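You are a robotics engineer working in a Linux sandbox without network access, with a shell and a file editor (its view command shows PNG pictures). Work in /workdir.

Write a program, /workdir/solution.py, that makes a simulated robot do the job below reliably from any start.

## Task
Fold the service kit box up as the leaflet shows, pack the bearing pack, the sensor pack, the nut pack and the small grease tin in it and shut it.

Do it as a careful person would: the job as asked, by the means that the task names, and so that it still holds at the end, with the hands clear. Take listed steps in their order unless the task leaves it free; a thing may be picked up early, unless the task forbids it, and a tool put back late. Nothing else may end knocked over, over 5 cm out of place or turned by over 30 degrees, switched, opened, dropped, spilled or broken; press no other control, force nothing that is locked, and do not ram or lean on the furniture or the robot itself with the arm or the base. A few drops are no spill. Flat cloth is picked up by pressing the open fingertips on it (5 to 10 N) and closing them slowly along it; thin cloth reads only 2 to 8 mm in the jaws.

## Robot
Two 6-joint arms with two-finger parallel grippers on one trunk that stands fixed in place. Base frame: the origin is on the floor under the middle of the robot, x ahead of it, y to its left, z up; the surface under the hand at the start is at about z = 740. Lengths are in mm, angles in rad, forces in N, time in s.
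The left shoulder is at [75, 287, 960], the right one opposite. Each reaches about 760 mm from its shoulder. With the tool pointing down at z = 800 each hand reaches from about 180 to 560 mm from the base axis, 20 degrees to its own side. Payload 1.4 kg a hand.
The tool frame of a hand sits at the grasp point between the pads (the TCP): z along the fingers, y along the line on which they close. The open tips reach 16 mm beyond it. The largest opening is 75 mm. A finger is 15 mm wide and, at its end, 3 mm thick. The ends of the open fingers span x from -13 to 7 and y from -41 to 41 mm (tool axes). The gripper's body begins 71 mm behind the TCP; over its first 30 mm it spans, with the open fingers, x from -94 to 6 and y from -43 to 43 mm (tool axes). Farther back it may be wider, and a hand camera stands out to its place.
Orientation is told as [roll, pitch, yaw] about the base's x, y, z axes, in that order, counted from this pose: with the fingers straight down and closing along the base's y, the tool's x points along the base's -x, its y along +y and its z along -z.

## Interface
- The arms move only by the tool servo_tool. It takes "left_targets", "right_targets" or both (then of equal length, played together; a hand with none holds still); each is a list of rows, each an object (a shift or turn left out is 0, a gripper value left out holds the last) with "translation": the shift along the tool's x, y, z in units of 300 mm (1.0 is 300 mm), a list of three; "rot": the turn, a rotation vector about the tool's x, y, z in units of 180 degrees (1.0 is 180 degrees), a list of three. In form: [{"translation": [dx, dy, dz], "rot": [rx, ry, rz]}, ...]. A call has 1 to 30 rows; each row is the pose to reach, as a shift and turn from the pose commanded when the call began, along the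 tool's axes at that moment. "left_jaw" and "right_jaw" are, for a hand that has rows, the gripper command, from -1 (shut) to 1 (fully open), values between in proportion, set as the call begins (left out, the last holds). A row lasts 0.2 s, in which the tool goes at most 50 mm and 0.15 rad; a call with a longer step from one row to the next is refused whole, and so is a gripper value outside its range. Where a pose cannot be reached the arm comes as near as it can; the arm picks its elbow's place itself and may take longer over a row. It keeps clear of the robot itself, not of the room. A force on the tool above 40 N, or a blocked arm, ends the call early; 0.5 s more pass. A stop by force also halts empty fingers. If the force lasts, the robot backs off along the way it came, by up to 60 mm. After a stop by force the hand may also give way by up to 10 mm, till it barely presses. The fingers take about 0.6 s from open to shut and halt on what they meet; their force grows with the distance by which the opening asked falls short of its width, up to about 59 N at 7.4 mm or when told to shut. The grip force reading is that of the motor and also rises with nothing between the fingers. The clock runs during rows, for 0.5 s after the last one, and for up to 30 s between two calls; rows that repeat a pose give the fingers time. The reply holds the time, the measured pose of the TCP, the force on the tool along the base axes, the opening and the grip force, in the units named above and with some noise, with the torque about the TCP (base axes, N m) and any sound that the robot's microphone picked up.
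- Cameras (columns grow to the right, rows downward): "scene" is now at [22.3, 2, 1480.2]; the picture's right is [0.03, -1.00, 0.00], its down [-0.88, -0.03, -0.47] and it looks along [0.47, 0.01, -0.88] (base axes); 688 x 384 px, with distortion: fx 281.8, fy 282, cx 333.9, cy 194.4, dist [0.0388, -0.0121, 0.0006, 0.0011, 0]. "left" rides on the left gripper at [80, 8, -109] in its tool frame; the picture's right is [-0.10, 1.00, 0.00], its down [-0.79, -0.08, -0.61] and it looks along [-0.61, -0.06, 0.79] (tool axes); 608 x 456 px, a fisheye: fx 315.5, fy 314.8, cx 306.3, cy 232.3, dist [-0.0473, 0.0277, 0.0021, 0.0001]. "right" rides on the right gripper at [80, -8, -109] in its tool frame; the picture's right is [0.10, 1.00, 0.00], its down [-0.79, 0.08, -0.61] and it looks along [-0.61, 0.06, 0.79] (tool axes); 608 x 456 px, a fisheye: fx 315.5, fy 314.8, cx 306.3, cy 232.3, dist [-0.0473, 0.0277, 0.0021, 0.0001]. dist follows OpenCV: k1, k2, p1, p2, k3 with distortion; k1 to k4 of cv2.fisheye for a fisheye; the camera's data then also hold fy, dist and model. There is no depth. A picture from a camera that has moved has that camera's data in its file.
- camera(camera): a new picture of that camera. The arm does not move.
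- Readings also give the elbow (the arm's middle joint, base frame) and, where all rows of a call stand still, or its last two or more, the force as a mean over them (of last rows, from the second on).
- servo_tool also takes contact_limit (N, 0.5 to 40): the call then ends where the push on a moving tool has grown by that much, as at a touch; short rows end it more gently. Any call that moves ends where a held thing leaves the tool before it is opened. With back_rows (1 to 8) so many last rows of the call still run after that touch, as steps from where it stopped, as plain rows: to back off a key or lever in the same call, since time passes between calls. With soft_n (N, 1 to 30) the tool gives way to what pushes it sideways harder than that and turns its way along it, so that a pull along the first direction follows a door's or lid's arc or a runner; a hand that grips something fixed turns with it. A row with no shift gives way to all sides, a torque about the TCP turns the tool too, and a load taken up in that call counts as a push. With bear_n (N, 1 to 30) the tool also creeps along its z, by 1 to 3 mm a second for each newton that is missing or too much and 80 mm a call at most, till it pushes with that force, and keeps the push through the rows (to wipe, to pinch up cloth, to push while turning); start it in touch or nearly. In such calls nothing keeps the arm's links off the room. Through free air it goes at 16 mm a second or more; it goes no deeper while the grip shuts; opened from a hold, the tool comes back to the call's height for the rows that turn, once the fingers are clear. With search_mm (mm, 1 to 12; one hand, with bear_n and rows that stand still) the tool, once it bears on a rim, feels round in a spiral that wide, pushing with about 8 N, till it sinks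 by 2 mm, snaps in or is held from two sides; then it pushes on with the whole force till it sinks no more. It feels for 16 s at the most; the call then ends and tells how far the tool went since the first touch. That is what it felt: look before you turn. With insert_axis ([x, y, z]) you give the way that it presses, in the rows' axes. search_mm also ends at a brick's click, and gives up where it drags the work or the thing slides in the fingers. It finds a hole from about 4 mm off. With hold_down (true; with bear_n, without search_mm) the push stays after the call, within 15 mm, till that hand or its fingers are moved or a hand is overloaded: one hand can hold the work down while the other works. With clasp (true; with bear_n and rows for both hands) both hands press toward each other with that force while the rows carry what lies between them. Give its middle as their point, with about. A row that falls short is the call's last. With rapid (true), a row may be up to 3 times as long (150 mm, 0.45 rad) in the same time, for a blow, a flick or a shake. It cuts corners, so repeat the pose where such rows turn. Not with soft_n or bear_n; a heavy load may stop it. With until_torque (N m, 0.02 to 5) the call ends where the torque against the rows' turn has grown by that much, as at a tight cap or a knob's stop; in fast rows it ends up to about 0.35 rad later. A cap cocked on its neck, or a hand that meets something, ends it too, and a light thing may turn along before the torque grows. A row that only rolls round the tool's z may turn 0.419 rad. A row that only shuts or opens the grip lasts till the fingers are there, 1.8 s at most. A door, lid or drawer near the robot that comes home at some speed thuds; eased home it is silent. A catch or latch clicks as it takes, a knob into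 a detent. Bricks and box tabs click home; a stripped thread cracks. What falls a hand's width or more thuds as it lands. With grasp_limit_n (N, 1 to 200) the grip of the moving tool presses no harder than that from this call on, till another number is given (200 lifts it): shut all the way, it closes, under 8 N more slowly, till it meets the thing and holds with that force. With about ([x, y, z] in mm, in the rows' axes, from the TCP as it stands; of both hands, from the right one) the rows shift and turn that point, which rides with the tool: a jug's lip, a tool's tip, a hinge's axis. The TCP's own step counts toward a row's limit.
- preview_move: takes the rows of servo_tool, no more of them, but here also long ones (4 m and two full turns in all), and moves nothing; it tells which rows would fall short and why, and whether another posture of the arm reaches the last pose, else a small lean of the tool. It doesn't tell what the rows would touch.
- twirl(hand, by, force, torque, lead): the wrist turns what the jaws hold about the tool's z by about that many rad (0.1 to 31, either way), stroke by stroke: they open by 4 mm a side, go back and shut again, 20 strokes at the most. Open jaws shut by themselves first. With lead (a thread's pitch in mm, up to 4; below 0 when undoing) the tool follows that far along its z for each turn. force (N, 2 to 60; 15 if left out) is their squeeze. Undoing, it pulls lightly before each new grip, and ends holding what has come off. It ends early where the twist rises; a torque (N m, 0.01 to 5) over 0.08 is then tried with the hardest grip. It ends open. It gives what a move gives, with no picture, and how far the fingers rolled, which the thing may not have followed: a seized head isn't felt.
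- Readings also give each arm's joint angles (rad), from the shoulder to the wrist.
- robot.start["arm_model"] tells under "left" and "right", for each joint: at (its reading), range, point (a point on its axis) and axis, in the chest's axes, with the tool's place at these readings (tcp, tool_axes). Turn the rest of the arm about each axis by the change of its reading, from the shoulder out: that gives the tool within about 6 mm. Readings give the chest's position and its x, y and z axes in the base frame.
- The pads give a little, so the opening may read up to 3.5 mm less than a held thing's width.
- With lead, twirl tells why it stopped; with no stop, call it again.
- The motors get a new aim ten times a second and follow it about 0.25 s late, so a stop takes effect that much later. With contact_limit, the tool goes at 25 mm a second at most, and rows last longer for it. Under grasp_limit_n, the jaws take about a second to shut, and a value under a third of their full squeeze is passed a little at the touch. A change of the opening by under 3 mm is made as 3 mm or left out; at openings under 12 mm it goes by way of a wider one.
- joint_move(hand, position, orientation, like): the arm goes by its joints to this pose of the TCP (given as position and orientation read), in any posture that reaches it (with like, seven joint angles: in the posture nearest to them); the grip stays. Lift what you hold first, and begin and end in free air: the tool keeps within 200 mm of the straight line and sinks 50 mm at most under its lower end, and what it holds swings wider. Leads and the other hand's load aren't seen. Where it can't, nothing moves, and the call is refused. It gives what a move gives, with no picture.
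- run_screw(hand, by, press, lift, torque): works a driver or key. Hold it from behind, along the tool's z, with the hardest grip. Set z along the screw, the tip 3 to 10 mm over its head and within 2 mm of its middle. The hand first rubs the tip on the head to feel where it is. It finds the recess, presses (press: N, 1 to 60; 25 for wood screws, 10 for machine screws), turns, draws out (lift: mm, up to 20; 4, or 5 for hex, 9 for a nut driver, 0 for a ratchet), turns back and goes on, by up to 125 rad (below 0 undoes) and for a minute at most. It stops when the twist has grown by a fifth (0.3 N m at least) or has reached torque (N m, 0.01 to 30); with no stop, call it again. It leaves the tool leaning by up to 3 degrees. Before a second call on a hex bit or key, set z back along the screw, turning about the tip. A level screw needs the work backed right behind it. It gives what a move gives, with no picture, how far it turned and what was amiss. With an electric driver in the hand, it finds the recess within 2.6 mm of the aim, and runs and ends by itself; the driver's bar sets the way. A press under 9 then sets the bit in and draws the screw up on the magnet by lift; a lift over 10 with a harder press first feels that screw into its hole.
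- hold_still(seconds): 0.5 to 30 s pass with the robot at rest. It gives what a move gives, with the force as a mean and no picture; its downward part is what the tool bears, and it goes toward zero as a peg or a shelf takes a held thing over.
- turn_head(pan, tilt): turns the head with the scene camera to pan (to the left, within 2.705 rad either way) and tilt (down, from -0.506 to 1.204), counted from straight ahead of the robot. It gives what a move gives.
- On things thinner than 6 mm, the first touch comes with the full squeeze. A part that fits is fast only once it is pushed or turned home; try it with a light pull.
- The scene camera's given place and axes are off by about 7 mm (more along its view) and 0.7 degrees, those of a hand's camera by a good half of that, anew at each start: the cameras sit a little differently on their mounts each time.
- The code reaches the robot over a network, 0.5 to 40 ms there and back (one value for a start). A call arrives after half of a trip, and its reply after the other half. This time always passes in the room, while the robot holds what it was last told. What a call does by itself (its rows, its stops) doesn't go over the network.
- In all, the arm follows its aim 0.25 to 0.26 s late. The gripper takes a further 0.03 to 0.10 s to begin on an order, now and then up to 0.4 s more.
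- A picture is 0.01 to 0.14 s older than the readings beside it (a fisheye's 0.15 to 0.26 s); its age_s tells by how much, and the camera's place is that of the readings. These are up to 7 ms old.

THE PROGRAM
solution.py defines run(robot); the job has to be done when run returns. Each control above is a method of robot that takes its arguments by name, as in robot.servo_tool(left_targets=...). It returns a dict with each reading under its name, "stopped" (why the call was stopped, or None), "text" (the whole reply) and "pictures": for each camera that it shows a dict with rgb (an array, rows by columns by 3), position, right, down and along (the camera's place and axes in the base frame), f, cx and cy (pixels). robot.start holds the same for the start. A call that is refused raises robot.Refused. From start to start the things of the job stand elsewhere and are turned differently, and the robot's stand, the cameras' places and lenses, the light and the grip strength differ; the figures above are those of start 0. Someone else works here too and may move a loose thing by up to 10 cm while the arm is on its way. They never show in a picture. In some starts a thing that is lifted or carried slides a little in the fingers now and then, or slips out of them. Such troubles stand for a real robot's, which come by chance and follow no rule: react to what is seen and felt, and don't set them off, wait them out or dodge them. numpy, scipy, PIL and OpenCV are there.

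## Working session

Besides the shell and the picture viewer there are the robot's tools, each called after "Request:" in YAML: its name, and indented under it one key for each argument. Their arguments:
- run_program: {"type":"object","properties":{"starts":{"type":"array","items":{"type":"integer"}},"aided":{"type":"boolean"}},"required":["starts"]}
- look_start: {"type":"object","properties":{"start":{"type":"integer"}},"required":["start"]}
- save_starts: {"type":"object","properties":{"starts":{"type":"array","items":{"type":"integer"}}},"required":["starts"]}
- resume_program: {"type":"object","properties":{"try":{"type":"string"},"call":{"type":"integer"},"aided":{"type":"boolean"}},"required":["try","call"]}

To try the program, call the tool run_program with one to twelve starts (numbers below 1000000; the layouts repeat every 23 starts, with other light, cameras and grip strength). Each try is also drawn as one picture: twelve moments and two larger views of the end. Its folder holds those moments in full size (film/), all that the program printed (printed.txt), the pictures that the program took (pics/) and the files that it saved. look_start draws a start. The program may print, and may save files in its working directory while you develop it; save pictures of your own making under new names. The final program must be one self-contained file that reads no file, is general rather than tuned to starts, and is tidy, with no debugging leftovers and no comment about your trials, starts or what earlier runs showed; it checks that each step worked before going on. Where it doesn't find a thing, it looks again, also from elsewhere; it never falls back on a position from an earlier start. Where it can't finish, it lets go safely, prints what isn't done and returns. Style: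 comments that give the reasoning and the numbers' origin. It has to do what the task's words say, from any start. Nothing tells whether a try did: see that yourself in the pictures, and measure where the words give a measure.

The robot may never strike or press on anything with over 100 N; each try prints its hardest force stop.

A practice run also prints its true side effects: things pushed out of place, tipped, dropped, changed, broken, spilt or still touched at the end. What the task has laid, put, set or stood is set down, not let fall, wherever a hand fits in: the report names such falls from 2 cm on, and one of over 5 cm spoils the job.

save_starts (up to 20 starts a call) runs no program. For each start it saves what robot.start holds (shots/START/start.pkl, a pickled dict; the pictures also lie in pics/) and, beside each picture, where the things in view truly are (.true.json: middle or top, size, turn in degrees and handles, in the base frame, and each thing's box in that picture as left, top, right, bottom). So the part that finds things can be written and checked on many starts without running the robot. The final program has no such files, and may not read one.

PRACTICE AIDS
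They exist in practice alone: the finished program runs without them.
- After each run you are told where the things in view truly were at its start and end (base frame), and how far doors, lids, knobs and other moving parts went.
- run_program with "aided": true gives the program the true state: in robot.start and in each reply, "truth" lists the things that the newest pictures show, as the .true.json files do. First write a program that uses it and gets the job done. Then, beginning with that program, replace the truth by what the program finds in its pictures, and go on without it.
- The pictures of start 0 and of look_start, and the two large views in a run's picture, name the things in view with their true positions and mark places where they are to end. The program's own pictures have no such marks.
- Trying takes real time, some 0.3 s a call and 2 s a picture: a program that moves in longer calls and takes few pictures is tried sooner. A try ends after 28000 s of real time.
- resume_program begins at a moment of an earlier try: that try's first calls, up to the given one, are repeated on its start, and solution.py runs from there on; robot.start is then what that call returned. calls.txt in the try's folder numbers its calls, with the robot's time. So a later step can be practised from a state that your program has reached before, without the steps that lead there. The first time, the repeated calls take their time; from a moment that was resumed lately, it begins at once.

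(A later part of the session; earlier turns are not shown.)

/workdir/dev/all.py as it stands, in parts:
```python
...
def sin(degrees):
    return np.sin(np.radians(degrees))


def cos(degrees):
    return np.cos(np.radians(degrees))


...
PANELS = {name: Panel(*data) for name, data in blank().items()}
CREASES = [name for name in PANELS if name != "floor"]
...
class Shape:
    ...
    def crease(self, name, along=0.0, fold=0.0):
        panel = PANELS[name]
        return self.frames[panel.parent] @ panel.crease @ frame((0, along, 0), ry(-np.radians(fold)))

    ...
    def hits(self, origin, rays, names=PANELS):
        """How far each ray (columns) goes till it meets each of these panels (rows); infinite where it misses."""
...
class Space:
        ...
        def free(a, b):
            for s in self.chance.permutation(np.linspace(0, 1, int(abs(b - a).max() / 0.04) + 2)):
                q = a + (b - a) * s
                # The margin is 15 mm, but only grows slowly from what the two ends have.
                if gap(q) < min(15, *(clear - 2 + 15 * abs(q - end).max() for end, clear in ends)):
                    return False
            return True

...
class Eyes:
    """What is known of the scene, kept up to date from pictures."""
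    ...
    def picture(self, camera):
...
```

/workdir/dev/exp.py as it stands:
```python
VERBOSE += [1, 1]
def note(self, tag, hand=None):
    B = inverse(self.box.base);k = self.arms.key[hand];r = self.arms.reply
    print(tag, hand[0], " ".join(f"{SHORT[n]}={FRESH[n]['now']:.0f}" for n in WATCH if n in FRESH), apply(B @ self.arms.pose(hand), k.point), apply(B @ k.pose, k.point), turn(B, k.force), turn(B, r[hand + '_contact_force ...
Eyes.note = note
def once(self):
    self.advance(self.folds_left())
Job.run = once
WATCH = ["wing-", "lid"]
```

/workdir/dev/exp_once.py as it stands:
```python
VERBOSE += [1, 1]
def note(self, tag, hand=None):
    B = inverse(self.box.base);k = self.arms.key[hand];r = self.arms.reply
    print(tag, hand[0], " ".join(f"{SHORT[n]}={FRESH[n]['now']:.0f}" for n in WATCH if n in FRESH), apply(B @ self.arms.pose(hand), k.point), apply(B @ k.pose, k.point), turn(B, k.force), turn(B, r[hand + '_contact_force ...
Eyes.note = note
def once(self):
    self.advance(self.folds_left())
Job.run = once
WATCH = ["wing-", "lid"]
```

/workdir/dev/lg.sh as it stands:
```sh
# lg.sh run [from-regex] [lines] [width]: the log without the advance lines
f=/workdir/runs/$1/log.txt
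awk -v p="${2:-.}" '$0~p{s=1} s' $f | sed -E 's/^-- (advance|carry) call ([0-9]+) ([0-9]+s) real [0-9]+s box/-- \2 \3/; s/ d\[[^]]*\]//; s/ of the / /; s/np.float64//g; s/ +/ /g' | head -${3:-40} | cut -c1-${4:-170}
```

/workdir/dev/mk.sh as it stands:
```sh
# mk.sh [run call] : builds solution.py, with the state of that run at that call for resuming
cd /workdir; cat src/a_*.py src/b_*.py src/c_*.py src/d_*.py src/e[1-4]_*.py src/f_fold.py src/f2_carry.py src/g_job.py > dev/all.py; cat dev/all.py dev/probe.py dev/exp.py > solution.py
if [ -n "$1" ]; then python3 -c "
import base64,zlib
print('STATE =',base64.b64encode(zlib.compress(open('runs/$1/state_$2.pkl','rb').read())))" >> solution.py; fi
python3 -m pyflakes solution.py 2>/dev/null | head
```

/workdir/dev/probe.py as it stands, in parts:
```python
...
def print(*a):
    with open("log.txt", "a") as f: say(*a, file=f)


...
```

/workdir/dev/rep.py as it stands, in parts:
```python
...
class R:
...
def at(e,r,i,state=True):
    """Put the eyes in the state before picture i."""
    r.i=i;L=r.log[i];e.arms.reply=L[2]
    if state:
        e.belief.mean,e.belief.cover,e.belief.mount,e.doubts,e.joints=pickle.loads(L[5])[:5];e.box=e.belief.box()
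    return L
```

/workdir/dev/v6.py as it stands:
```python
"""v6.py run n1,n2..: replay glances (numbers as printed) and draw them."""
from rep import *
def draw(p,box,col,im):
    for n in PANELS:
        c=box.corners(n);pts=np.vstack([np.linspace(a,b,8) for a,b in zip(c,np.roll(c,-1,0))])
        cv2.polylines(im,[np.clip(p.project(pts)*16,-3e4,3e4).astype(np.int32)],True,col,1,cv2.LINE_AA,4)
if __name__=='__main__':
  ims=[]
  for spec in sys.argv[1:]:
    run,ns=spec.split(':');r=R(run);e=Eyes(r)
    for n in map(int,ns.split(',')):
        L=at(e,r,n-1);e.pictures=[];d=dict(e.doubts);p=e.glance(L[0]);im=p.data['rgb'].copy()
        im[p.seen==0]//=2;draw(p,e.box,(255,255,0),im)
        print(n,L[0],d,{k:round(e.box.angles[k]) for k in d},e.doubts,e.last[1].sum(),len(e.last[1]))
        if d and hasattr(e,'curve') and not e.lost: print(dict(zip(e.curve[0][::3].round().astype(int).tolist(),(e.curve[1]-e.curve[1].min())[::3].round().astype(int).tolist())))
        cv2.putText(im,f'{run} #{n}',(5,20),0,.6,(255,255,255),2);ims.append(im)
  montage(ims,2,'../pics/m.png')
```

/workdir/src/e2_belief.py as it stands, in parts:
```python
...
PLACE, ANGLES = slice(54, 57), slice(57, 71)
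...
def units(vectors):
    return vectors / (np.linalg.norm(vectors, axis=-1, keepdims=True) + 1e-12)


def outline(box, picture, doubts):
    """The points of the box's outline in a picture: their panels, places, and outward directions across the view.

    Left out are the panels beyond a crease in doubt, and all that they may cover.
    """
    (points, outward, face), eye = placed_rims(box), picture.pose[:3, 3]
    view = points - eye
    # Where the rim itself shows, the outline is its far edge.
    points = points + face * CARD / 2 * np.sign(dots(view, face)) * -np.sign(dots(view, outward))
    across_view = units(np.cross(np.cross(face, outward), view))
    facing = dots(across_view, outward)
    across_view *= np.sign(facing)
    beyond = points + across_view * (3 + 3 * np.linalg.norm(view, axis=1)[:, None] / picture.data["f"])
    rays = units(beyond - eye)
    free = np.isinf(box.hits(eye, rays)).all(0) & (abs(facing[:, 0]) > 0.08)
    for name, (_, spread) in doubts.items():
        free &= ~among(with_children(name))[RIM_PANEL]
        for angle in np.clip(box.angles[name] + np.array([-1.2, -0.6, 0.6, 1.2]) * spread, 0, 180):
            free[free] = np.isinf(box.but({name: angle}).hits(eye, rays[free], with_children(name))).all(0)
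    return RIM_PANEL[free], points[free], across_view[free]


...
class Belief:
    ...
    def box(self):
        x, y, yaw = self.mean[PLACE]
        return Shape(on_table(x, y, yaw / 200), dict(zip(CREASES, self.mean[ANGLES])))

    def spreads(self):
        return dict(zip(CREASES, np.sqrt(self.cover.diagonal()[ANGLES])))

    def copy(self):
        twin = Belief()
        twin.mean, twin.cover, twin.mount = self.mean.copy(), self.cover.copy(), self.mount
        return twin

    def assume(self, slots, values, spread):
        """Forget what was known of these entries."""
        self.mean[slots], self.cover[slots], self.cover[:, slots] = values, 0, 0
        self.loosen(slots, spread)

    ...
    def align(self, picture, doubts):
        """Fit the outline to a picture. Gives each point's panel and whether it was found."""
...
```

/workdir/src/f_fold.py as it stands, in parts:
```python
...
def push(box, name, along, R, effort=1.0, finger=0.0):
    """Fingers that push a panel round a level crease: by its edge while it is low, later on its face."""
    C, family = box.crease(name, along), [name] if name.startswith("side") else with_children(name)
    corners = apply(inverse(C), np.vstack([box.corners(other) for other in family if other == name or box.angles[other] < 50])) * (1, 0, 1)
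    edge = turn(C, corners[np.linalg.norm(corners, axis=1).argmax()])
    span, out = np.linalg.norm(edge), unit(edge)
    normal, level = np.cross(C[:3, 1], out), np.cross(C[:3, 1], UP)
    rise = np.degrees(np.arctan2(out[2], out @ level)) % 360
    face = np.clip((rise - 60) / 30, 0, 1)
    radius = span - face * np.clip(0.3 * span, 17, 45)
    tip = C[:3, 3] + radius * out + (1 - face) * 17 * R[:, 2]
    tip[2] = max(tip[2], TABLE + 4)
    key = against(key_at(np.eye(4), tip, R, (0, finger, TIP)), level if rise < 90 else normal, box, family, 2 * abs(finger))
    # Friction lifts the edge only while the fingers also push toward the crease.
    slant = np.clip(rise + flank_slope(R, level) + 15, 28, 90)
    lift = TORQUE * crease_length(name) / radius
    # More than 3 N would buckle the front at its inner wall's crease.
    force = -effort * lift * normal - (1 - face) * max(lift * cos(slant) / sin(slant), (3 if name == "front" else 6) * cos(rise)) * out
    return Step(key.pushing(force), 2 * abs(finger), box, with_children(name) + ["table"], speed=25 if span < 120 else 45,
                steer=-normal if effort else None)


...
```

```bash
cd /workdir; cat src/g_job.py
```

```text
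# ---------------------------------------------------------------- the job

# Where the box may be put for a work: y and yaw (degrees), the best first. Worked out from the arms' reach and
# joint limits, so that one place serves as many works in a row as can be.
FAR_SIDE = [(120, 25), (160, 20), (60, 35), (160, 35), (60, -35)]
FRONT = [(55, -12), (45, -22), (20, -10), (20, -22), (65, -24), (0, 0), (60, -34), (-20, -10)]
FAR_WING = [(30, 20), (0, 28), (60, 28), (0, 10), (30, 38)]
NEAR_WING = [(20, -10), (0, 0), (0, -20), (40, 10)]
LID = [(30, 10), (30, 20), (0, 0), (80, 0), (30, -15)]
ENOUGH = 5                         # the merit from which a work is done where the box lies


class Job:
    def __init__(self, robot):
        self.robot, self.eyes = robot, Eyes(robot)
        self.arms = self.eyes.arms
        self.space = Space(self.arms, self.eyes)
        self.locked, self.attempts = False, Counter()

    def count(self, what, most):
        self.attempts[what] += 1
        if self.attempts[what] > most:
            raise Defeat(f"the {what} has not worked")

    def clear_view(self):
        for hand in HANDS:
            self.space.park(hand)

    def find_blank(self):
        self.clear_view()
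        for pan, tilt in ((0.12, 1.1), (0.4, 1.0), (-0.3, 1.0), (0.1, 0.8)):
            self.arms.take(self.robot.turn_head(pan=pan, tilt=tilt))
            if self.eyes.survey():
                break
        else:
            raise Defeat("the flat box is not to be seen")
        # Two views from each hand teach the filter most of that arm's errors.
        for hand in HANDS:
            for wanted in ((0.4, 0, -1), (-0.3, 0.5 * SIGN[hand], -1)):
                if self.space.view(hand, self.eyes.box.base[:3, 3], wanted):
                    self.eyes.glance(hand)
            self.space.park(hand)
        self.eyes.map_table(self.eyes.glance("scene"))

    def find_item(self, item):
        """Look for an item with the head, and then with the hands: where it was, and all over the table."""
        eyes, last, item.pose = self.eyes, item.pose, None
        self.clear_view()
        if eyes.find_items(eyes.glance("scene"), [item]):
            return
        spots = [last[:3, 3]] if last is not None else []
        spots += [eyes.box.base[:3, 3]] * self.locked + [(x, y, TABLE) for y in (-120, -330, 100, 330) for x in (380, 600)]
        for spot in spots:
            hand = "right" if spot[1] < 50 else "left"
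            if self.space.view(hand, np.array(spot), (0.3, 0, -1)) and eyes.find_items(eyes.glance(hand), [item]):
                return
        raise Defeat(f"the {item.name} is not to be found")

    def inspect(self, *cameras):
        """Look at the box till its place and the angles of the creases last worked on are clear."""
        eyes = self.eyes
        for camera in cameras:
            eyes.glance(camera)
        if eyes.doubts or eyes.lost:
            eyes.glance("scene")
        for turn_number in range(4):
            if eyes.lost:
                self.clear_view()
                eyes.glance("scene")
            if not eyes.doubts and not eyes.lost:
                return
            C = eyes.box.crease(next(iter(eyes.doubts), "front"))
            hand = OTHER[cameras[-1]] if turn_number % 2 else cameras[-1]
            way = C[:3, 1] * np.sign(C[:3, 1] @ (C[:3, 3] - shoulder(hand))) * (1, 1, 0)
            if self.space.view(hand, C[:3, 3], (way if turn_number < 2 else -0.3 * way) - UP):
                eyes.glance(hand)
        eyes.doubts.clear()

    def assign(self, work, box, at_least=-np.inf):
        """How a work is best done: merit, hand, its arguments, and those of the other hand's hold; None if it cannot be."""
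        space, plan = self.space, partial(work.plan, box)
        options = dict.fromkeys(HANDS, work.options(self.eyes, box))
        choices = {hand: space.choose(hand, options[hand], plan, None, at_least) for hand in HANDS}
        for _ in range(8):
            hand = max(HANDS, key=lambda hand: choices[hand][2] if choices[hand] else -np.inf)
            if choices[hand] is None:
                break
            steps, arguments, merit = choices[hand]
            if work.spots is None:
                return merit, hand, arguments, None
            holds, meanwhile = work.holds(self.eyes, box, steps, OTHER[hand])
            hold = space.choose(OTHER[hand], holds, partial(work.hold_plan, box), space.swept(hand, meanwhile))
            if hold is not None:
                return merit, hand, arguments, hold[1]
            options[hand] = [option for option in options[hand] if option[1] is not arguments]
            choices[hand] = space.choose(hand, options[hand], plan, None, at_least)
        return None

    def carry_out(self, work, merit, hand, arguments, hold):
        space, eyes, other = self.space, self.eyes, OTHER[hand]
        print(f"== {work}: {hand} {merit:.0f}", [(a if isinstance(a, str) else round(a)) if np.isscalar(a) else a[:, 2].round(1).tolist() for a in arguments], hold and hold[0], f"call {self.robot.n}")  # DEV
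        self.count(str(work), 20 if isinstance(work, Drag) else 6)
        before, begun = eyes.box, False
        try:
            if hold is None:
                space.make_room(hand, work.plan(before, *arguments))
            else:
                space.make_room(other, work.hold_plan(before, *hold))
                space.perform(other, space.approach(other, work.hold_plan, hold))
            steps, begun = space.approach(hand, work.plan, arguments), True
            if not work.act(space, hand, steps):
                raise Trouble("the hand was stopped")
        except Trouble as trouble:
            print(f"{work}: {trouble}")
            space.withdraw(hand)
        if hold is not None:
            space.withdraw(other)
        if begun:
            eyes.expect(work.outcome(before), steps[-1].box.base if isinstance(work, Drag) else None)
        self.locked = self.locked or work.locked
        self.inspect(*((hand,) if hold is None else (other, hand)))

    def place_for(self, work):
        """The place where the box should be put for this work."""
        eyes, best = self.eyes, None
        items, eyes.items = eyes.items, {}                 # those in the way will be moved
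        for y, yaw in work.places:
            # As near to the robot as the table allows, but the arms are cramped nearer than x = 405.
            x = next(x for x in range(405, 600, 5) if on_map(eyes.from_edge, [(x, y)])[0] > 100 or x > 590)
            goal = on_table(x, y, np.radians(yaw))
            gaps = [on_map(eyes.to_leaflet, np.argwhere(footprint(box)) * CELL + MAP_CORNER).min() for box in way_to(eyes.box, goal)]
            choice = min(gaps) >= min(gaps[0] - 4, 5) and self.assign(work, eyes.box.but(base=goal), best[0] if best else -np.inf)
            if choice:
                best = choice[0], goal
                if choice[0] > 2 * ENOUGH:
                    break
        eyes.items = items
        return best

    def move_box(self, goal):
        eyes = self.eyes
        taken = np.any([footprint(box) for box in way_to(eyes.box, goal)], 0)
        if not self.locked:
            # The flat front's corners, 203 mm from the floor's middle, will swing about all the places in FRONT.
            taken |= np.hypot(MAP[..., 0] - goal[0, 3], np.minimum(MAP[..., 1] - FRONT[0][0], 0)) < 203
        room = distance_to(taken) - 20
        for item in sorted(eyes.items.values(), key=lambda item: 0 if item.pose is None else item.pose[1, 3]):
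            while not item.packed and (item.pose is None or on_map(room, apply(item.pose, item.rim(0))).min() < -8):
                self.carry(item, lambda: spare_places(item, eyes, room))
        for _ in range(4):
            drag = Drag(goal)
            choice = self.assign(drag, eyes.box)
            if choice is None:
                raise Defeat("the box cannot be moved to where the arms reach it")
            self.carry_out(drag, *choice)
            shift, angle = separation(goal, eyes.box.base)
            if shift < 12 and angle < 0.08:
                return

    def advance(self, works):
        """Do the one of these works that suits best as the box lies, or else move the box for the first."""
        choices = [(self.assign(work, self.eyes.box), work) for work in works]
        choice, work = max(choices, key=lambda entry: entry[0][0] if entry[0] else -np.inf)
        if (choice is None or choice[0] < ENOUGH) and max(self.eyes.box.angles[side] for side in SIDES) > 55:
            place = self.place_for(works[0])
            if place is not None and (choice is None or place[0] > choice[0] + ENOUGH):
                self.count(f"placing for the {works[0]}", 4)
                return self.move_box(place[1])
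        if choice is None:
            raise Defeat(f"the arms have no way to do the {works[0]}")
        self.carry_out(work, *choice)

    def folds_left(self):
        """The works that may come next, by the leaflet's steps and the angles that the creases have kept."""
        angle = self.eyes.box.angles

        def upright(name, least, places):
            # At 17 degrees an edge is well enough off the table for a finger to push it; 12 may do.
            if angle[name] < (17 if self.attempts[str(Pinch(name))] < 2 else 12):
                return [Pinch(name, places)]
            return [] if angle[name] >= least else [Sweep(name, places)]

        if not self.locked:
            # The ears of a side that leans out by 15 degrees stand so high that the inner wall jams on them.
            sides = [work for end in "+-" if max(angle["front ear" + end], angle["back ear" + end]) < 30
                     for work in upright("side" + end, 77, FAR_SIDE)]
            back, front = ([Twist(name, places) for name in (ear + "+", ear + "-") if angle[name] < 70]
                           for ear, places in (("back ear", FAR_SIDE), ("front ear", FRONT)))
            # The inner wall's edge is got off the table before the front ears stand in the gripper's way.
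            edge = [Pinch("top", FRONT)] * int(angle["front"] + angle["top"] + angle["inner"] < 15)
            return sides or back + (edge or front) or [Roll("inner wall", FRONT) if angle["front"] > 27 else Sweep("front", FRONT)]
        if angle["back"] < 15:
            # The wings and the flap can only be got off the table while the lid still lies on it.
            return (upright("wing-", 75, NEAR_WING) + upright("flap", 13, LID) + upright("wing+", 75, FAR_WING)) or [Sweep("back", LID)]
        return [Bend("flap", LID)] if angle["flap"] < 55 else []

    def choose_carry(self, item, goals):
        """The best hand, grasp and goal for moving an item; None if there are none."""
        space, box, best = self.space, self.eyes.box, (-np.inf, None)
        pose, item.pose = item.pose, None                  # it is no obstacle to the fingers that take it
        for hand in HANDS:
            picks = [(space.ease(hand, pick_plan(box, pose, *grasp)), cost, grasp) for cost, grasp in grasps(item)]
            for ease, cost, grasp in sorted((pick for pick in picks if pick[0] is not None), key=lambda pick: pick[1] - pick[0])[:8]:
                if ease - cost > best[0]:
                    put = space.choose(hand, [(extra + cost, (goal,)) for extra, goal in goals], partial(put_plan, box, pose, *grasp), None, best[0])
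                    if put is not None:
                        best = min(put[2], ease - cost), (hand, grasp, put[1][0])
        item.pose = pose
        return best[1]

    def carry(self, item, goals):
        """Take an item to the best of the places that `goals` gives; False if none is within reach as it lies."""
        space, eyes, arms = self.space, self.eyes, self.arms
        self.count(f"carrying of the {item.name}", 10)
        if item.pose is None:
            self.find_item(item)
        choice = self.choose_carry(item, goals())
        if choice is None:
            return False
        hand, grasp, goal = choice
        print(f"== carry {item.name}: {hand} z {grasp[0].pose[:3, 2].round(2)} {item.pose[:2, 3]} -> {goal[:3, 3]} call {self.robot.n}")  # DEV
        try:
            before, steps = item.pose, pick_plan(eyes.box, item.pose, *grasp)
            space.make_room(hand, steps + put_plan(eyes.box, before, *grasp, goal))
            space.travel(hand, steps[0].key.pose, 75)
            if not eyes.find_items(eyes.glance(hand), [item], 130):
                self.find_item(item)
                return True
            item.pose = item.turned_like(before)
            shift, angle = separation(before, item.pose)
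            if shift > 25 or angle > 0.35:
                return True
            pose, item.pose = item.pose, None
            space.perform(hand, pick_plan(eyes.box, pose, *grasp))
            eyes.note("grasp", hand)  # DEV
            item.pose, arms.carrying = pose, True
            if abs(arms.opening(hand) - grasp[1]) > 7 or not space.perform(hand, put_plan(eyes.box, pose, *grasp, goal)):
                raise Trouble("it is not held")
            item.pose = goal
        except Trouble as trouble:
            print(f"{item.name}: {trouble}")
            space.withdraw(hand, 90)
        arms.carrying = False
        if not eyes.find_items(eyes.glance(hand), [item], 150):
            self.find_item(item)
        return True

    def pack(self):
        eyes = self.eyes
        for name in SLOTS:
            item = eyes.items[name]
            while not item.packed:
                if not self.carry(item, lambda: slots(item, eyes)):
                    # A grasp that reaches far is too slanted for the box: bring the item nearer first.
                    if not self.carry(item, lambda: spare_places(item, eyes, distance_to(footprint(eyes.box)) - 40)):
                        raise Defeat(f"the {name} is out of reach")

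    def is_shut(self):
        angle = self.eyes.box.angles
        return angle["back"] > 80 and angle["back"] + angle["lid"] > 174 and angle["flap"] > 75

    def run(self):
        if not self.attempts:  # DEV
            self.find_blank()
        while self.folds_left():
            self.advance(self.folds_left())
        self.pack()
        while not self.is_shut():
            self.advance([Shut("lid", LID)])
        self.clear_view()
```

```bash
cd /workdir; sh dev/lg.sh 068_start20 "sweep of the back" 70 190; cat dev/off.py dev/why.py
```

```text
== sweep back: left 36 [-66, [0.1, -0.2, -1.0]] (50, -35) call 625
 #135 r 1605s 70/99 e[15 3 -0] f=105?(90) i=91(101)
 #136 l 1613s 55/58 e[14 5 -0] f=109?(90) i=91(101)
 #137 r 1651s 54/75 e[13 5 1] f=110?(90) i=91(101) b=18?(10) l=14?
 #138 l 1651s 48/60 e[13 5 1] f=104?(90) i=91(101) b=32 l=15 w+=90? fe-=83(90)
 #139 s 1651s 159/171 e[13 6 2] f=97?(90) i=91(101) w+=103
 #140 l 1660s 161/174 e[13 6 2] f=87(90) i=91(101) b=29(10) fl=23?
 #141 r 1670s 213/253 e[13 6 2] i=96? b=27(10) l=20(40) fl=30(23) w+=102(89)
 #142 l 1683s 92/107 e[13 7 2] i=99(101) b=26(10) l=21(40) fe-=93?
 #143 r 1695s 162/176 e[14 7 1] b=26(10) fl=30(23) fe-=93?
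-- 662 1695s [403.6 33.4 20.3]
== bend flap: left 14 [110, 2, 0, 1, 0] (-50, 35) call 662
 #144 r 1702s 145/174 e[14 8 1] b=25(10) fl=32?
 #145 l 1709s 40/119 LOST e[14 8 1] b=25(10) l=22(40) fl=32?(23)
bend flap: the box is not as it was
 #146 r 1714s 135/157 e[14 8 1] b=25(10) l=23(40) fl=29?(23)
 #147 l 1714s 118/157 e[14 8 2] b=24(10) l=20(40) fl=35(23)
-- 673 1714s [404.2 33.7 20.6]
== bend flap: left 16 [118, 2, 0, 1, 0] (-50, 35) call 673
 #148 r 1719s 162/205 e[15 8 1] b=24(10) l=20(40) fl=33(23)
 #149 l 1725s 112/149 e[15 7 1] b=24(10) l=22(40) fl=32(23) w+=95?
held 1745s call 682 b=0 fl=118 w+=89 | l [ -4.9 246.6 72. ] want [ -0. 247.1 69.9] F [1.1 1.3 1.5] w 2.2 50.7
 #150 r 1754s 104/110 e[15 7 0] b=11?(3) l=22(31) fl=79?(68) w+=96?(89)
 #151 l 1754s 107/139 e[15 7 1] b=10(3) l=22(31) fl=67(68) w+=100(89)
-- 689 1754s [404.5 34.4 20.7]
== sweep back: left 37 [-66, [0.1, -0.2, -1.0]] (0, 35) call 689
 #152 r 1763s 148/168 e[15 8 1] i=99?(101) b=9(3) l=23(31)
 #153 l 1769s 80/92 e[15 8 1] i=99(101) b=9(3) fe+=83(90)
 #154 r 1804s 109/122 e[16 6 0] i=99?(101) b=38?(16) l=14?
 #155 l 1804s 90/110 e[16 7 0] i=99(101) b=41(16) l=17 w+=96?
 #156 s 1804s 154/196 e[15 6 0] b=41(16) w+=112 w-=85?
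 #157 l 1807s 125/168 e[15 6 0] i=99?(101) b=39(16) w+=109? w-=87?
 #158 r 1809s 139/182 e[15 6 0] i=100(101) l=17(47) fl=86(67) w+=109?(89) w-=84(91)
 #159 l 1813s 70/93 e[13 -6 -1] l=17(47) fl=86(67) fe+=83(90) w+=94?(89) w-=84(91)
 #160 r 1821s 37/43 e[15 -6 -1] t=62(78) b=35?(16) l=17(47) fl=86(67) w+=95?(89) fe-=87? w-=84(91)
-- 721 1821s [404.6 20.7 19.5]
== carry nut pack: right z [ 0. -0.3 -1. ] [ 500.9 -301.3] -> [424.8 61.7 743. ] call 721
 #161 r 1826s 7/49 LOST e[15 -6 -1] f=101(90) t=62(78) l=17(47) fl=86(67) fe+=83(90) w-=84(91)
grasp 1837s call 729 f=90 t=78 l=47 fl=67 fe+=90 w+=89 w-=91 | r [ -12.4 -337.7 4.5] want [ -18.2 -335.4 3.6] F [-0.1 -0.9 4. ] w 39.4 11.7
 #162 r 1853s 42/70 e[15 -6 -0] f=102(90) t=62(78) b=36(16) l=18(47) fe+=100?(90) w+=104(89)
-- 739 1853s [405. 21.2 19.5]
== carry bearing pack: right z [ 0. 0. -1.] [ 410.7 -220. ] -> [362.5 9.3 743. ] call 739
 #163 r 1856s 0/0 LOST e[15 -6 -0] f=102(90) t=62(78) l=18(47) fl=86(67) fe+=100?(90) w+=104(89)
grasp 1867s call 747 f=90 t=78 l=47 fl=67 fe+=90 be+=87 be-=89 | r [ -68.4 -226.1 2.5] want [ -67.3 -226.3 2. ] F [0.2 0.2 4.4] w 39.8 10.5
 #164 r 1881s 119/138 e[14 -5 -0] f=100(90) t=62(78) b=36(16) fe+=97(90) w+=102? fe-=100? w-=84(91)
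-- 757 1881s [404.2 22. 19.7]
== carry small grease tin: right z [ 0. 0.3 -1. ] [ 517.8 -202. ] -> [447.4 10.9 743. ] call 757
 #165 r 1886s 23/29 e[14 -4 -0] f=99(90) t=62(78) l=18(47) fl=85(67) fe+=97(90) w+=100(89) fe-=98
grasp 1897s call 765 f=90 t=78 l=47 fl=67 fe+=90 be+=87 be-=89 | r [ 31.2 -251.6 2.5] want [ 32.7 -250.2 3.6] F [-2. -0. -0.3] w 42.1 11.0
 #166 r 1912s 60/98 LOST e[14 -4 -0] f=99(90) t=62(78) b=36(16) fe+=97(90) w+=100(89)
-- 775 1912s [404. 22.8 19.7]
-- 775 1912s [404. 22.8 19.7]
== carry sensor pack: right z [ 0. -0.5 -0.9] [ 622.4 -124. ] -> [ 520. -160. 740.] call 775
 #167 r 1916s 0/0 LOST e[14 -4 -0] f=99(90) t=62(78) b=36(16) l=18(47) fl=85(67) fe+=97(90) w+=100(89)
grasp 1926s call 783 f=90 t=78 b=16 l=47 fl=67 fe+=90 be+=87 w+=89 | r [ 171.5 -217.3 5.4] want [ 165.9 -215.2 5. ] F [1.6 0.4 2.9] w 35.3 10.7
 #168 r 1939s 35/81 LOST e[14 -4 -0] f=99(90) t=62(78) b=36(16) l=18(47) fl=85(67) fe+=97(90)
-- 793 1939s [404. 22.8 19.7]
-- 793 1939s [404. 22.8 19.7]
== carry sensor pack: right z [ 0. 0. -1.] [ 519.8 -166.7] -> [ 480. -160. 740.] call 793
 #169 r 1948s 0/0 LOST e[14 -4 -0] f=99(90) t=62(78) b=36(16) fl=85(67) fe+=97(90)
grasp 1958s call 802 f=90 t=78 b=16 fl=67 fe+=90 be+=87 be-=89 | r [ 45. -218.6 1.2] want [ 45.6 -218.2 2. ] F [0.7 0.3 0.4] w 35.3 11.3
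 #170 r 1971s 32/44 e[14 -4 -0] f=98(90) t=62(78) fl=85(67) fe+=97(90) fe-=98(90)
-- 812 1971s [403.9 23. 19.7]
-- 812 1971s [403.9 23. 19.7]
== carry sensor pack: right z [ 0. 0. -1.] [ 479.8 -162. ] -> [ 460. -200. 740.] call 812
 #171 r 1973s 32/47 e[14 -4 -0] f=98(90) t=62(78) b=36(16) fl=85(67) fe+=97(90)
grasp 1983s call 820 f=90 t=78 b=16 fl=67 fe+=90 be+=87 be-=89 | r [ 8.9 -200.4 0.9] want [ 9.2 -199.7 2. ] F [0.4 0.2 1. ] w 35.3 11.1
 #172 r 1996s 0/0 e[14 -4 -0] f=98(90) t=62(78) b=36(16) l=18(47) fl=85(67) fe+=97(90)
-- 830 1996s [403.8 22.9 19.7]
-- 830 1996s [403.8 22.9 19.7]
"""Offline job from a snapshot."""
import pickle,time,sys
exec(open('/workdir/dev/all.py').read()+open('/workdir/dev/probe.py').read())
class Rb: n=0;t0=0
def load(run,call): return restore(Rb(),pickle.load(open(f'/workdir/runs/{run}/state_{call}.pkl','rb')))
def part(i):
    n=2*len(FINGER);H=len(hand_balls('left',0))
    return 'finger' if i<n else 'body' if i<n+24 else 'motor' if i<n+28 else 'stalk' if i<H-1 else 'camera' if i<H else 'wrist' if i<H+5 else 'forearm' if i<H+15 else 'upper'
def nearest(A,B):
    d=np.linalg.norm(A[:,None,:3]-B[:,:3],axis=2)-A[:,3,None]-B[:,3];i,j=np.unravel_index(d.argmin(),d.shape);return f'{d.min():.0f} {part(i)}/{part(j)}'
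from off import *
def why(j,hand,steps,other=None):
    s=j.space;worst=(99,);wc=(99,)
    for i,st in enumerate(steps):
        q,aim,room=s.postures(hand,st.key)
        r=[np.minimum(q-Q_LOW,Q_HIGH-q),np.minimum(aim-Q_LOW,Q_HIGH-aim)+.04,.5-abs(aim-q)]
        k=np.unravel_index(np.argmin(r),(3,6))
        if 100*room-4<worst[0]: worst=(100*room-4,i,'qag'[k[0]]+str(k[1]+1))
        if room<0: continue
        c=s.clearance(hand,q,st.key.pose,st.opening,st.box,st.touching,other);ca=self_clearance(arm_balls(hand,aim,st.opening),other);cs=self_clearance(arm_balls(hand,q,st.opening),other)
        og=j.eyes.other_gaps(arm_balls(hand,q,st.opening,st.key.pose))
        if min(c,ca)<wc[0]: wc=(min(c,ca),i,'aim' if ca<c else 'self' if cs==c else 'other '+part(og.argmin()) if og.min()-8<=c+0.1 else 'box')
    return f'reach {worst[0]:.0f}@{worst[1:]} clear {wc[0]:.0f}@{wc[1:]}'
def show(j,w,box=None,hands=HANDS,n=8):
    box=box or j.eyes.box
    for hand in hands:
        for c,a in sorted(w.options(j.eyes,box),key=lambda o:o[0])[:n]:
            print(hand[0],f'{c:.0f}',[round(float(x)) if np.isscalar(x) and not isinstance(x,str) else x if isinstance(x,str) else x[:,2].round(1).tolist() for x in a],why(j,hand,w.plan(box,*a)))
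if __name__=='__main__':
    j=load(sys.argv[1],int(sys.argv[2]))
    print(j.eyes.belief.mean[PLACE]*(1,1,.2865),{n:(None if i.pose is None else i.pose[:2,3].round()) for n,i in j.eyes.items.items()})
    show(j,eval(sys.argv[3]),None,sys.argv[4].split(','),int(sys.argv[5]))
```

```bash
cd /workdir; ls runs/068_start20/state_6*; python3 - <<'E'
import re
p='src/f_fold.py';s=open(p).read()
s=s.replace('''    # More than 3 N would buckle the front at its inner wall's crease.
    force = -effort * lift * normal - (1 - face) * max(lift * cos(slant) / sin(slant), (3 if name == "front" else 6) * cos(rise)) * out''','''    # Panels with a second crease would buckle there under the full push.
    inward = {"front": 3, "back": 1.5}.get(name, 6)
    force = -effort * lift * normal - (1 - face) * max(lift * cos(slant) / sin(slant), inward * cos(rise)) * out''')
open(p,'w').write(s)
E
cp dev/exp_once.py dev/exp.py; echo 'WATCH = ["back", "lid", "flap"]' >> dev/exp.py; sh dev/mk.sh 068_start20 625
```

```text
runs/068_start20/state_625.pkl
runs/068_start20/state_64.pkl
runs/068_start20/state_662.pkl
runs/068_start20/state_673.pkl
runs/068_start20/state_689.pkl
```

Request:
resume_program:
  try: "068_start20"
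  call: 625
  aided: true

```text
start 20: the program ran to its end; ended at 1659 s after 34 calls; force stops 1, the hardest at 40 N; side effects: none; picture: runs/070_start20/film.png
truly, at the start (base frame, mm): service kit box middle [485.0, 268.0, 741.0], turned 32.0 degrees; bearing pack middle [404.0, -221.0, 749.0], turned 30.0 degrees; service kit box inside top [484.0, 269.0, 743.0], turned 32.0 degrees; sensor pack middle [617.0, -125.0, 749.0], turned 88.0 degrees; nut pack middle [374.0, 8.0, 749.0], turned 128.0 degrees; small grease tin middle [528.0, -126.0, 749.0], turned 60.0 degrees; service kit box left side middle [385.0, 206.0, 741.0], turned to 0.0 degrees (shut 90.0, open 0.0); service kit box left back ear middle [332.0, 293.0, 741.0], turned to 0.0 degrees (shut 90.0, open 0.0); service kit box left front ear middle [440.0, 119.0, 741.0], turned to -0.0 degrees (shut 90.0, open 0.0); service kit box back wall middle [431.0, 355.0, 741.0], turned to -0.0 degrees (shut 90.0, open 0.0); service kit box front wall middle [539.0, 181.0, 741.0], turned to -0.0 degrees (shut 90.0, open 0.0); service kit box left lid wing middle [288.0, 384.0, 741.0], turned to 0.0 degrees (shut 90.0, open 0.0); service kit box wall top middle [554.0, 157.0, 741.0], turned to -0.0 degrees (shut 90.0, open 0.0); service kit box inner wall middle [569.0, 132.0, 741.0], turned to -0.0 degrees (shut 90.0, open 0.0); service kit box lid middle [380.0, 437.0, 741.0], turned to -0.0 degrees (shut 90.0, open 0.0); service kit box right side middle [584.0, 330.0, 741.0], turned to -0.0 degrees (shut 90.0, open 0.0)
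truly, at the end (base frame, mm): service kit box middle [390.0, 26.0, 741.0], turned 19.0 degrees; bearing pack middle [404.0, -221.0, 749.0], turned 30.0 degrees; service kit box inside top [389.0, 28.0, 743.0], turned 19.0 degrees; sensor pack middle [617.0, -125.0, 749.0], turned 88.0 degrees; nut pack middle [485.0, -307.0, 749.0], turned 90.0 degrees; small grease tin middle [506.0, -207.0, 749.0], turned 152.0 degrees; service kit box wall top middle [414.0, -43.0, 793.0], turned to 77.9 degrees (shut 90.0, open 0.0); service kit box inner wall middle [413.0, -39.0, 769.0], turned to 101.1 degrees (shut 90.0, open 0.0); service kit box front wall middle [415.0, -46.0, 767.0], turned to 89.6 degrees (shut 90.0, open 0.0); service kit box right front ear middle [473.0, -22.0, 768.0], turned to 89.7 degrees (shut 90.0, open 0.0); service kit box left front ear middle [356.0, -64.0, 767.0], turned to 89.6 degrees (shut 90.0, open 0.0); service kit box right side middle [477.0, 57.0, 767.0], turned to 88.6 degrees (shut 90.0, open 0.0); service kit box lid flap middle [313.0, 244.0, 889.0], turned to 22.9 degrees (shut 90.0, open 0.0); service kit box left side middle [303.0, -4.0, 767.0], turned to 89.8 degrees (shut 90.0, open 0.0); service kit box right back ear middle [424.0, 119.0, 768.0], turned to 84.4 degrees (shut 90.0, open 0.0); service kit box left back ear middle [306.0, 75.0, 767.0], turned to 88.8 degrees (shut 90.0, open 0.0)
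truly, parts that move: service kit box left side turns from 90 (shut) to 0 (open) degrees: 0 at the start, 0 to 146.2 on the way, 89.8 at the end; service kit box left back ear turns from 90 (shut) to 0 (open) degrees: 0 at the start, -23.1 to 149.5 on the way, 88.8 at the end; service kit box left front ear turns from 90 (shut) to 0 (open) degrees: -0 at the start, -22.8 to 150.3 on the way, 89.6 at the end; service kit box back wall turns from 90 (shut) to 0 (open) degrees: -0 at the start, -1.4 to 36.3 on the way, 36.3 at the end; service kit box front wall turns from 90 (shut) to 0 (open) degrees: -0 at the start, -0.5 to 90.7 on the way, 89.6 at the end; service kit box left lid wing turns from 90 (shut) to 0 (open) degrees: 0 at the start, 0 to 152.3 on the way, 90.9 at the end; service kit box wall top turns from 90 (shut) to 0 (open) degrees: -0 at the start, -0.2 to 79.5 on the way, 77.9 at the end; service kit box inner wall turns from 90 (shut) to 0 (open) degrees: -0 at the start, -0 to 121.7 on the way, 101.1 at the end
DONE
end call 659 1658s real 76s cpu 8s
```

```bash
cd /workdir; cut -c1-170 runs/070_start20/log.txt | head -60
```

```text
-- advance call 625 1596s real 0s box [402.6  32.7  20.1]
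== sweep of the back: left 36 [-66, [0.1, -0.2, -1.0]] (50, -35) call 625
  #1 r 1605s 127/177 d[ 0.3  1.1 -0.1] e[12 6 -0] i=91(101)
step 0 r l=0 [ 16.7 -41.3  61.4] [ 18.  -40.7  60.3] [0. 0. 0.] [0.5 0.4 0.7] 0.0
step 1 r b=-0 l=0 [ 48.5 -36.7  11.4] [ 50. -35.  10.] [0. 0. 0.] [-1.1 -0.3  0.7] 0.0
step 2 r b=-0 l=0 [ 50.5 -35.8   7.9] [ 50. -35.   6.] [0. 0. 0.] [-0.4  0.9  0.3] 0.0
step 3 r b=0 l=-0 [ 50.  -36.    5.9] [ 50. -35.   2.] [0. 0. 0.] [-1.3 -0.1  1.1] 0.0
step 4 r b=0 l=-0 [ 45.2 -38.2   2.3] [ 50. -35.   4.] [  0.   0. -20.] [-0.8 -0.5 18.2] 0.0
step 5 r b=0 l=-0 [ 45.2 -38.2   2.3] [ 50. -35.   4.] [  0.   0. -20.] [-0.9 -0.8 18.2] 0.0
step 6 r b=0 l=-0 [ 45.2 -38.2   2.3] [ 50. -35.   4.] [  0.   0. -20.] [-1.2 -1.2 18.7] 0.0
step 7 r b=0 l=-0 [ 45.2 -38.2   2.3] [ 50. -35.   4.] [  0.   0. -20.] [-0.7 -0.2 18.6] 0.0
step 8 r b=0 l=-0 [ 45.2 -38.2   2.3] [ 50. -35.   4.] [  0.   0. -20.] [-1.2  0.  18.1] 0.0
  #2 l 1618s 59/63 d[-0.9 -0.4  0.2] e[13 6 -0] i=91(101)
step 0 l b=0 fl=22 [ 60.4 345.4  51.9] [ 64.5 343.1  52.3] [0. 0. 0.] [-1.8 -0.6 -0.4] 0.0
step 1 l fl=22 [ 59.4 331.1   1.8] [ 66.8 330.4   4. ] [0. 0. 0.] [-0.2  3.   6.9] 0.0
step 2 l l=-0 fl=22 [ 59.2 315.    2.1] [ 66.8 313.4   4. ] [0. 0. 0.] [ 0.2 -0.8  0.5] 0.0
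step 3 l l=-0 fl=22 [ 58.8 312.5   3.4] [ 66.8 313.4   4. ] [-0.  -1.8 -0.1] [ 1.1  1.8 -0.5] 0.0
steer 1.0+0.0 lag 0.3 give 2.8 l l=7 fl=24 [ 59.3 301.3  60. ] [ 66.8 302.3  60.6] [ 0.  -1.7  0.5] [0.1 1.4 0.1] 0.0
steer 1.0+0.1 lag -0.8 give 3.9 l l=14 fl=28 [ 59.7 274.2 114.9] [ 66.8 275.6 114.9] [-0.  -1.6  0.2] [-0.8  1.3 -0.1] 0.0
steer 1.0-0.1 lag 0.5 give 4.8 l l=16 fl=30 [ 59.7 235.6 159.6] [ 66.8 235.8 160.6] [-0.  -1.3 -0.1] [0.  1.9 0. ] 0.0
steer 1.0+0.0 lag 1.9 give 5.4 l l=19 fl=28 [ 63.3 186.2 189.5] [ 66.7 185.2 191.9] [ 0.  -1.2 -0.1] [-2.7  1.2 -0.4] 0.0
steer 1.1+0.2 lag -2.4 give 5.4 l l=19 fl=25 [ 64.7 130.9 197.7] [ 66.3 133.4 197.7] [ 0.  -1.3  0.2] [-0.3  1.3  0.4] 0.0
steer 1.2-0.1 lag -5.8 give 4.8 l l=19 fl=23 [ 64.6  79.  193.1] [ 66.   84.9 191.6] [-0.  -1.1 -0.1] [-1.4  1.2  0.6] 0.0
steer 1.2-0.9 lag -5.4 give 4.8 l l=19 fl=23 [ 64.9  79.4 193. ] [ 66.   84.9 191.6] [-0.  -0.3 -0. ] [-0.1  0.7  2.2] 0.0
steer 1.2-1.2 lag -4.2 give 4.8 l l=19 fl=23 [ 65.2  80.6 192.9] [ 66.   84.9 191.6] [0. 0. 0.] [-0.5  1.9  0.7] 0.0
steer 1.2-1.2 lag -4.2 give 4.8 l l=19 fl=23 [ 65.2  80.6 192.9] [ 66.   84.9 191.6] [0. 0. 0.] [-0.2  1.4  1.5] 0.0
step 10 l l=12 fl=23 [ 61.9 135.3 194.4] [ 66.3 133.4 197.7] [0. 0. 0.] [ 0.7 -0.9  0.9] 0.0
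step 11 l l=10 fl=23 [ 64.4 187.5 189.3] [ 66.7 185.2 191.9] [0. 0. 0.] [ 0.3 -0.5  0.5] 0.0
step 12 l l=7 fl=23 [ 64.7 237.3 158.1] [ 66.8 235.8 160.6] [0. 0. 0.] [ 0.5 -0.1  0.1] 0.0
step 13 l b=36 fl=23 [ 63.5 251.7 213.8] [ 64.3 249.8 213.7] [0. 0. 0.] [ 0.2 -0.2 -1. ] 0.0
  #3 r 1658s 103/147 d[ 1.  -1.  -0.1] e[11 7 1] i=91(101) b=24? l=12?
  #4 l 1658s 94/108 d[-1.5  1.2 -0.3] e[11 6 1] i=91(101) b=34 l=11
```

```bash
cd /workdir/dev; cat rep.py v9.py; cat map.py | head -40
```

```text
"""Replays logged pictures."""
from util import *
import time,sys,re
def source(names=None):
    import os
    return open('/workdir/dev/all.py').read()
VERBOSE=[]
exec(source())
def entries(run):
    out=[]
    with open(f'/workdir/runs/{run}/log.pkl','rb') as f:
        while True:
            try: e=list(pickle.load(f))
            except EOFError: return out
            e[1]['rgb']=cv2.imdecode(e[1]['rgb'],1);out.append(e)
class R:
    def __init__(s,run): s.start=pickle.load(open(f'/workdir/runs/{run}/start.pkl','rb'));s.log=entries(run);s.i=0
    def camera(s,camera):
        e=s.log[s.i];assert e[0]==camera;return {'pictures':{camera:e[1]}}
def at(e,r,i,state=True):
    """Put the eyes in the state before picture i."""
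    r.i=i;L=r.log[i];e.arms.reply=L[2]
    if state:
        e.belief.mean,e.belief.cover,e.belief.mount,e.doubts,e.joints=pickle.loads(L[5])[:5];e.box=e.belief.box()
    return L
"""v9.py run:n : found (green) and missing (red) outline points, enlarged"""
from rep import *
from v6 import draw
ims=[]
for spec in sys.argv[1:]:
    run,ns=spec.split(':');r=R(run);e=Eyes(r)
    for n in map(int,ns.split(',')):
        L=at(e,r,n-1);p=e.picture(L[0]);b=e.belief.copy();panels,found=b.align(p,e.doubts)
        P,pts,_=outline(b.box(),p,e.doubts);uv=p.project(pts);u=sample(p.seen,uv)>.9;uv=uv[u];P=P[u]
        im=p.data['rgb'].copy();im[p.seen==0]//=2
        if len(uv)!=len(found): print('len',len(uv),len(found));found=np.resize(found,len(uv))
        for x,f in zip(uv,found): cv2.circle(im,tuple(x.round().astype(int)),1,(0,255,255) if f else (255,0,0),-1)
        print(n,{list(PANELS)[i]:f'{found[P==i].sum()}/{(P==i).sum()}' for i in set(P)},{k:round(v) for k,v in b.box().angles.items()},{k:round(v['now']) for k,v in L[3].items() if 'now' in v})
        ims.append(im)
montage(ims,2,'../pics/m.png')
"""Plan-only feasibility of each folding step over box poses."""
import sys,time,json,numpy as np
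VERBOSE=[];exec(open('/workdir/dev/all.py').read())
ERR=ARM_MEAN
class E:
    from_edge=to_leaflet=np.full(MAP.shape[:2],999.);items={}
    def errors(s,h): return ERR
    other_gaps=Eyes.other_gaps
class A:
    def joints_for(s,h,p): return motor_angles(h,p,ERR)
OPS=[('pt0',Pinch('top'),{}),('ps-',Pinch('side-'),{}),('ss-',Sweep('side-',0),{'side-':20}),('ps+',Pinch('side+'),{'side-':80}),('ss+',Sweep('side+',0),{'side+':20}),
('pt1',Pinch('top'),{'side+':83,'side-':83}),('b+',Twist('back ear+'),{'inner':22}),('b-',Twist('back ear-'),{'back ear+':85}),
('f-',Twist('front ear-'),{'back ear-':85}),('f+',Twist('front ear+'),{'front ear-':85}),
('pt',Pinch('top'),{'front ear+':85}),('sf',Sweep('front',0),{'inner':23,'top':3}),
('roll',Roll('x'),{'front':42,'inner':27}),
('pw-',Pinch('wing-'),{'front':90,'top':80,'inner':100,'side-':90,'side+':90,'front ear-':90,'front ear+':90}),('sw-',Sweep('wing-',0),{'wing-':20}),
('pf',Pinch('flap'),{'wing-':95}),('pw+',Pinch('wing+'),{'flap':21}),('sw+',Sweep('wing+',0),{'wing+':20}),
('sb',Sweep('back',0),{'wing+':95}),('ff',Bend('flap'),{'back':33,'lid':13}),
('shut',Shut('lid'),{'back':24,'lid':12,'flap':67})]
def job():
    j=Job.__new__(Job);j.eyes=E();j.space=Space(A(),j.eyes);return j
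def test(p,only=None):
    j=job();ang=dict.fromkeys(CREASES,0.);o=[];t=time.time()
    for n,w,st in OPS:
        ang.update(st)
        if only and n not in only: continue
        c=j.assign(w,Shape(on_table(p[0],p[1],np.radians(p[2])),ang),-15)
        o.append('--' if c is None else f'{c[1][0]}{c[0]:.0f}')
    return f'{str(p):16}'+''.join(f'{x:>5}' for x in o)+f' {time.time()-t:.0f}s'
if __name__=='__main__':
    from multiprocessing import Pool
    P=eval(sys.argv[1]);only=sys.argv[2].split(',') if len(sys.argv)>2 else None
    print(' '*16+''.join(f'{o[0]:>5}' for o in OPS if not only or o[0] in only))
    with Pool(2) as pool:
        for r in pool.imap(partial(test,only=only),P): print(r,flush=True)
```

```bash
cd /workdir; python3 - <<'E'
p='src/e2_belief.py';s=open(p).read()
s=s.replace('''    free = np.isinf(box.hits(eye, rays)).all(0) & (abs(facing[:, 0]) > 0.08)
''','''    free = np.isinf(box.hits(eye, rays)).all(0) & (abs(facing[:, 0]) > 0.08)
    # A rim just inside the outline of a nearer panel is hidden by it.
    grazing = points[free] + across_view[free] / 2
    free[free] = np.isinf(box.hits(eye, units(grazing - eye))).all(0)
''')
open(p,'w').write(s)
E
sh dev/mk.sh; cd dev; cat > resid.py <<'E'
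"""resid.py runs : per-panel share of found outline points and fitted angles, with the true angles as the prior"""
from rep import *
from collections import defaultdict
tot=defaultdict(lambda:[0,0]);ang=defaultdict(list)
for run in sys.argv[1:]:
    r=R(run);e=Eyes(r);n=0
    for i,L in enumerate(r.log):
        T=L[3]
        if 'inner' not in T or T['inner']['now']<95 or i%3: continue
        at(e,r,i);p=e.picture(L[0]);b=e.belief.copy()
        for k,c in enumerate(CREASES):
            if c in T: b.assume([ANGLES.start+k],T[c]['now'],3)
        a0=b.box().angles
        panels,found=b.align(p,{})
        if len(found)<15: continue
        for j in set(panels): tot[list(PANELS)[j]][0]+=found[panels==j].sum();tot[list(PANELS)[j]][1]+=(panels==j).sum()
        for c in CREASES:
            if b.spreads()[c]<2.3: ang[c].append(b.box().angles[c]-a0[c])
        if found.mean()<0.7: print(run,i+1,L[0],f'{found.sum()}/{len(found)}',{list(PANELS)[j]:f'{found[panels==j].sum()}/{(panels==j).sum()}' for j in set(panels) if found[panels==j].mean()<.6})
for k,v in tot.items(): print(k,v,round(v[0]/v[1],2),len(ang[k]),np.round([np.mean(ang[k] or [0]),np.std(ang[k] or [0])],1))
E
export OMP_NUM_THREADS=1 OPENBLAS_NUM_THREADS=1; time python3 resid.py 068_start4 068_start20 068_start13 068_start12 | cut -c1-200
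```

```text
068_start20 139 scene 47/139 {'lid': '2/44', 'flap': '0/31', 'wing+': '0/17'}
068_start20 154 right 78/147 {'lid': '0/17', 'flap': '0/22', 'wing+': '0/16', 'wing-': '0/14'}
068_start20 157 left 54/140 {'back': '8/33', 'lid': '0/38', 'flap': '0/7', 'wing+': '0/13'}
068_start20 163 right 0/16 {'front': '0/16'}
068_start13 106 scene 60/151 {'lid': '2/44', 'flap': '0/31', 'wing+': '0/18'}
068_start13 115 right 75/143 {'lid': '0/13', 'flap': '0/25', 'wing+': '0/18', 'wing-': '0/12'}
068_start13 118 left 60/142 {'back': '8/33', 'lid': '0/36', 'flap': '0/9', 'wing+': '0/12'}
back [np.int64(507), np.int64(564)] 0.9 57 [0.3 0.5]
lid [np.int64(201), np.int64(399)] 0.5 49 [-0.3  0.5]
side+ [np.int64(689), np.int64(715)] 0.96 44 [0.4 1.1]
back ear+ [np.int64(152), np.int64(157)] 0.97 7 [-0.3  0.9]
wing+ [np.int64(773), np.int64(868)] 0.89 38 [0.1 0.4]
side- [np.int64(505), np.int64(528)] 0.96 18 [0.2 0.7]
wing- [np.int64(749), np.int64(828)] 0.9 32 [-0.1  0.5]
flap [np.int64(1187), np.int64(1320)] 0.9 33 [-0.1  0.5]
back ear- [np.int64(22), np.int64(27)] 0.81 2 [0.2 0. ]
front [np.int64(375), np.int64(393)] 0.95 19 [0.2 0.9]
top [np.int64(214), np.int64(220)] 0.97 0 [0. 0.]
floor [np.int64(8), np.int64(8)] 1.0 0 [0. 0.]
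real	0m7.840s
user	0m7.303s
sys	0m0.471s
```

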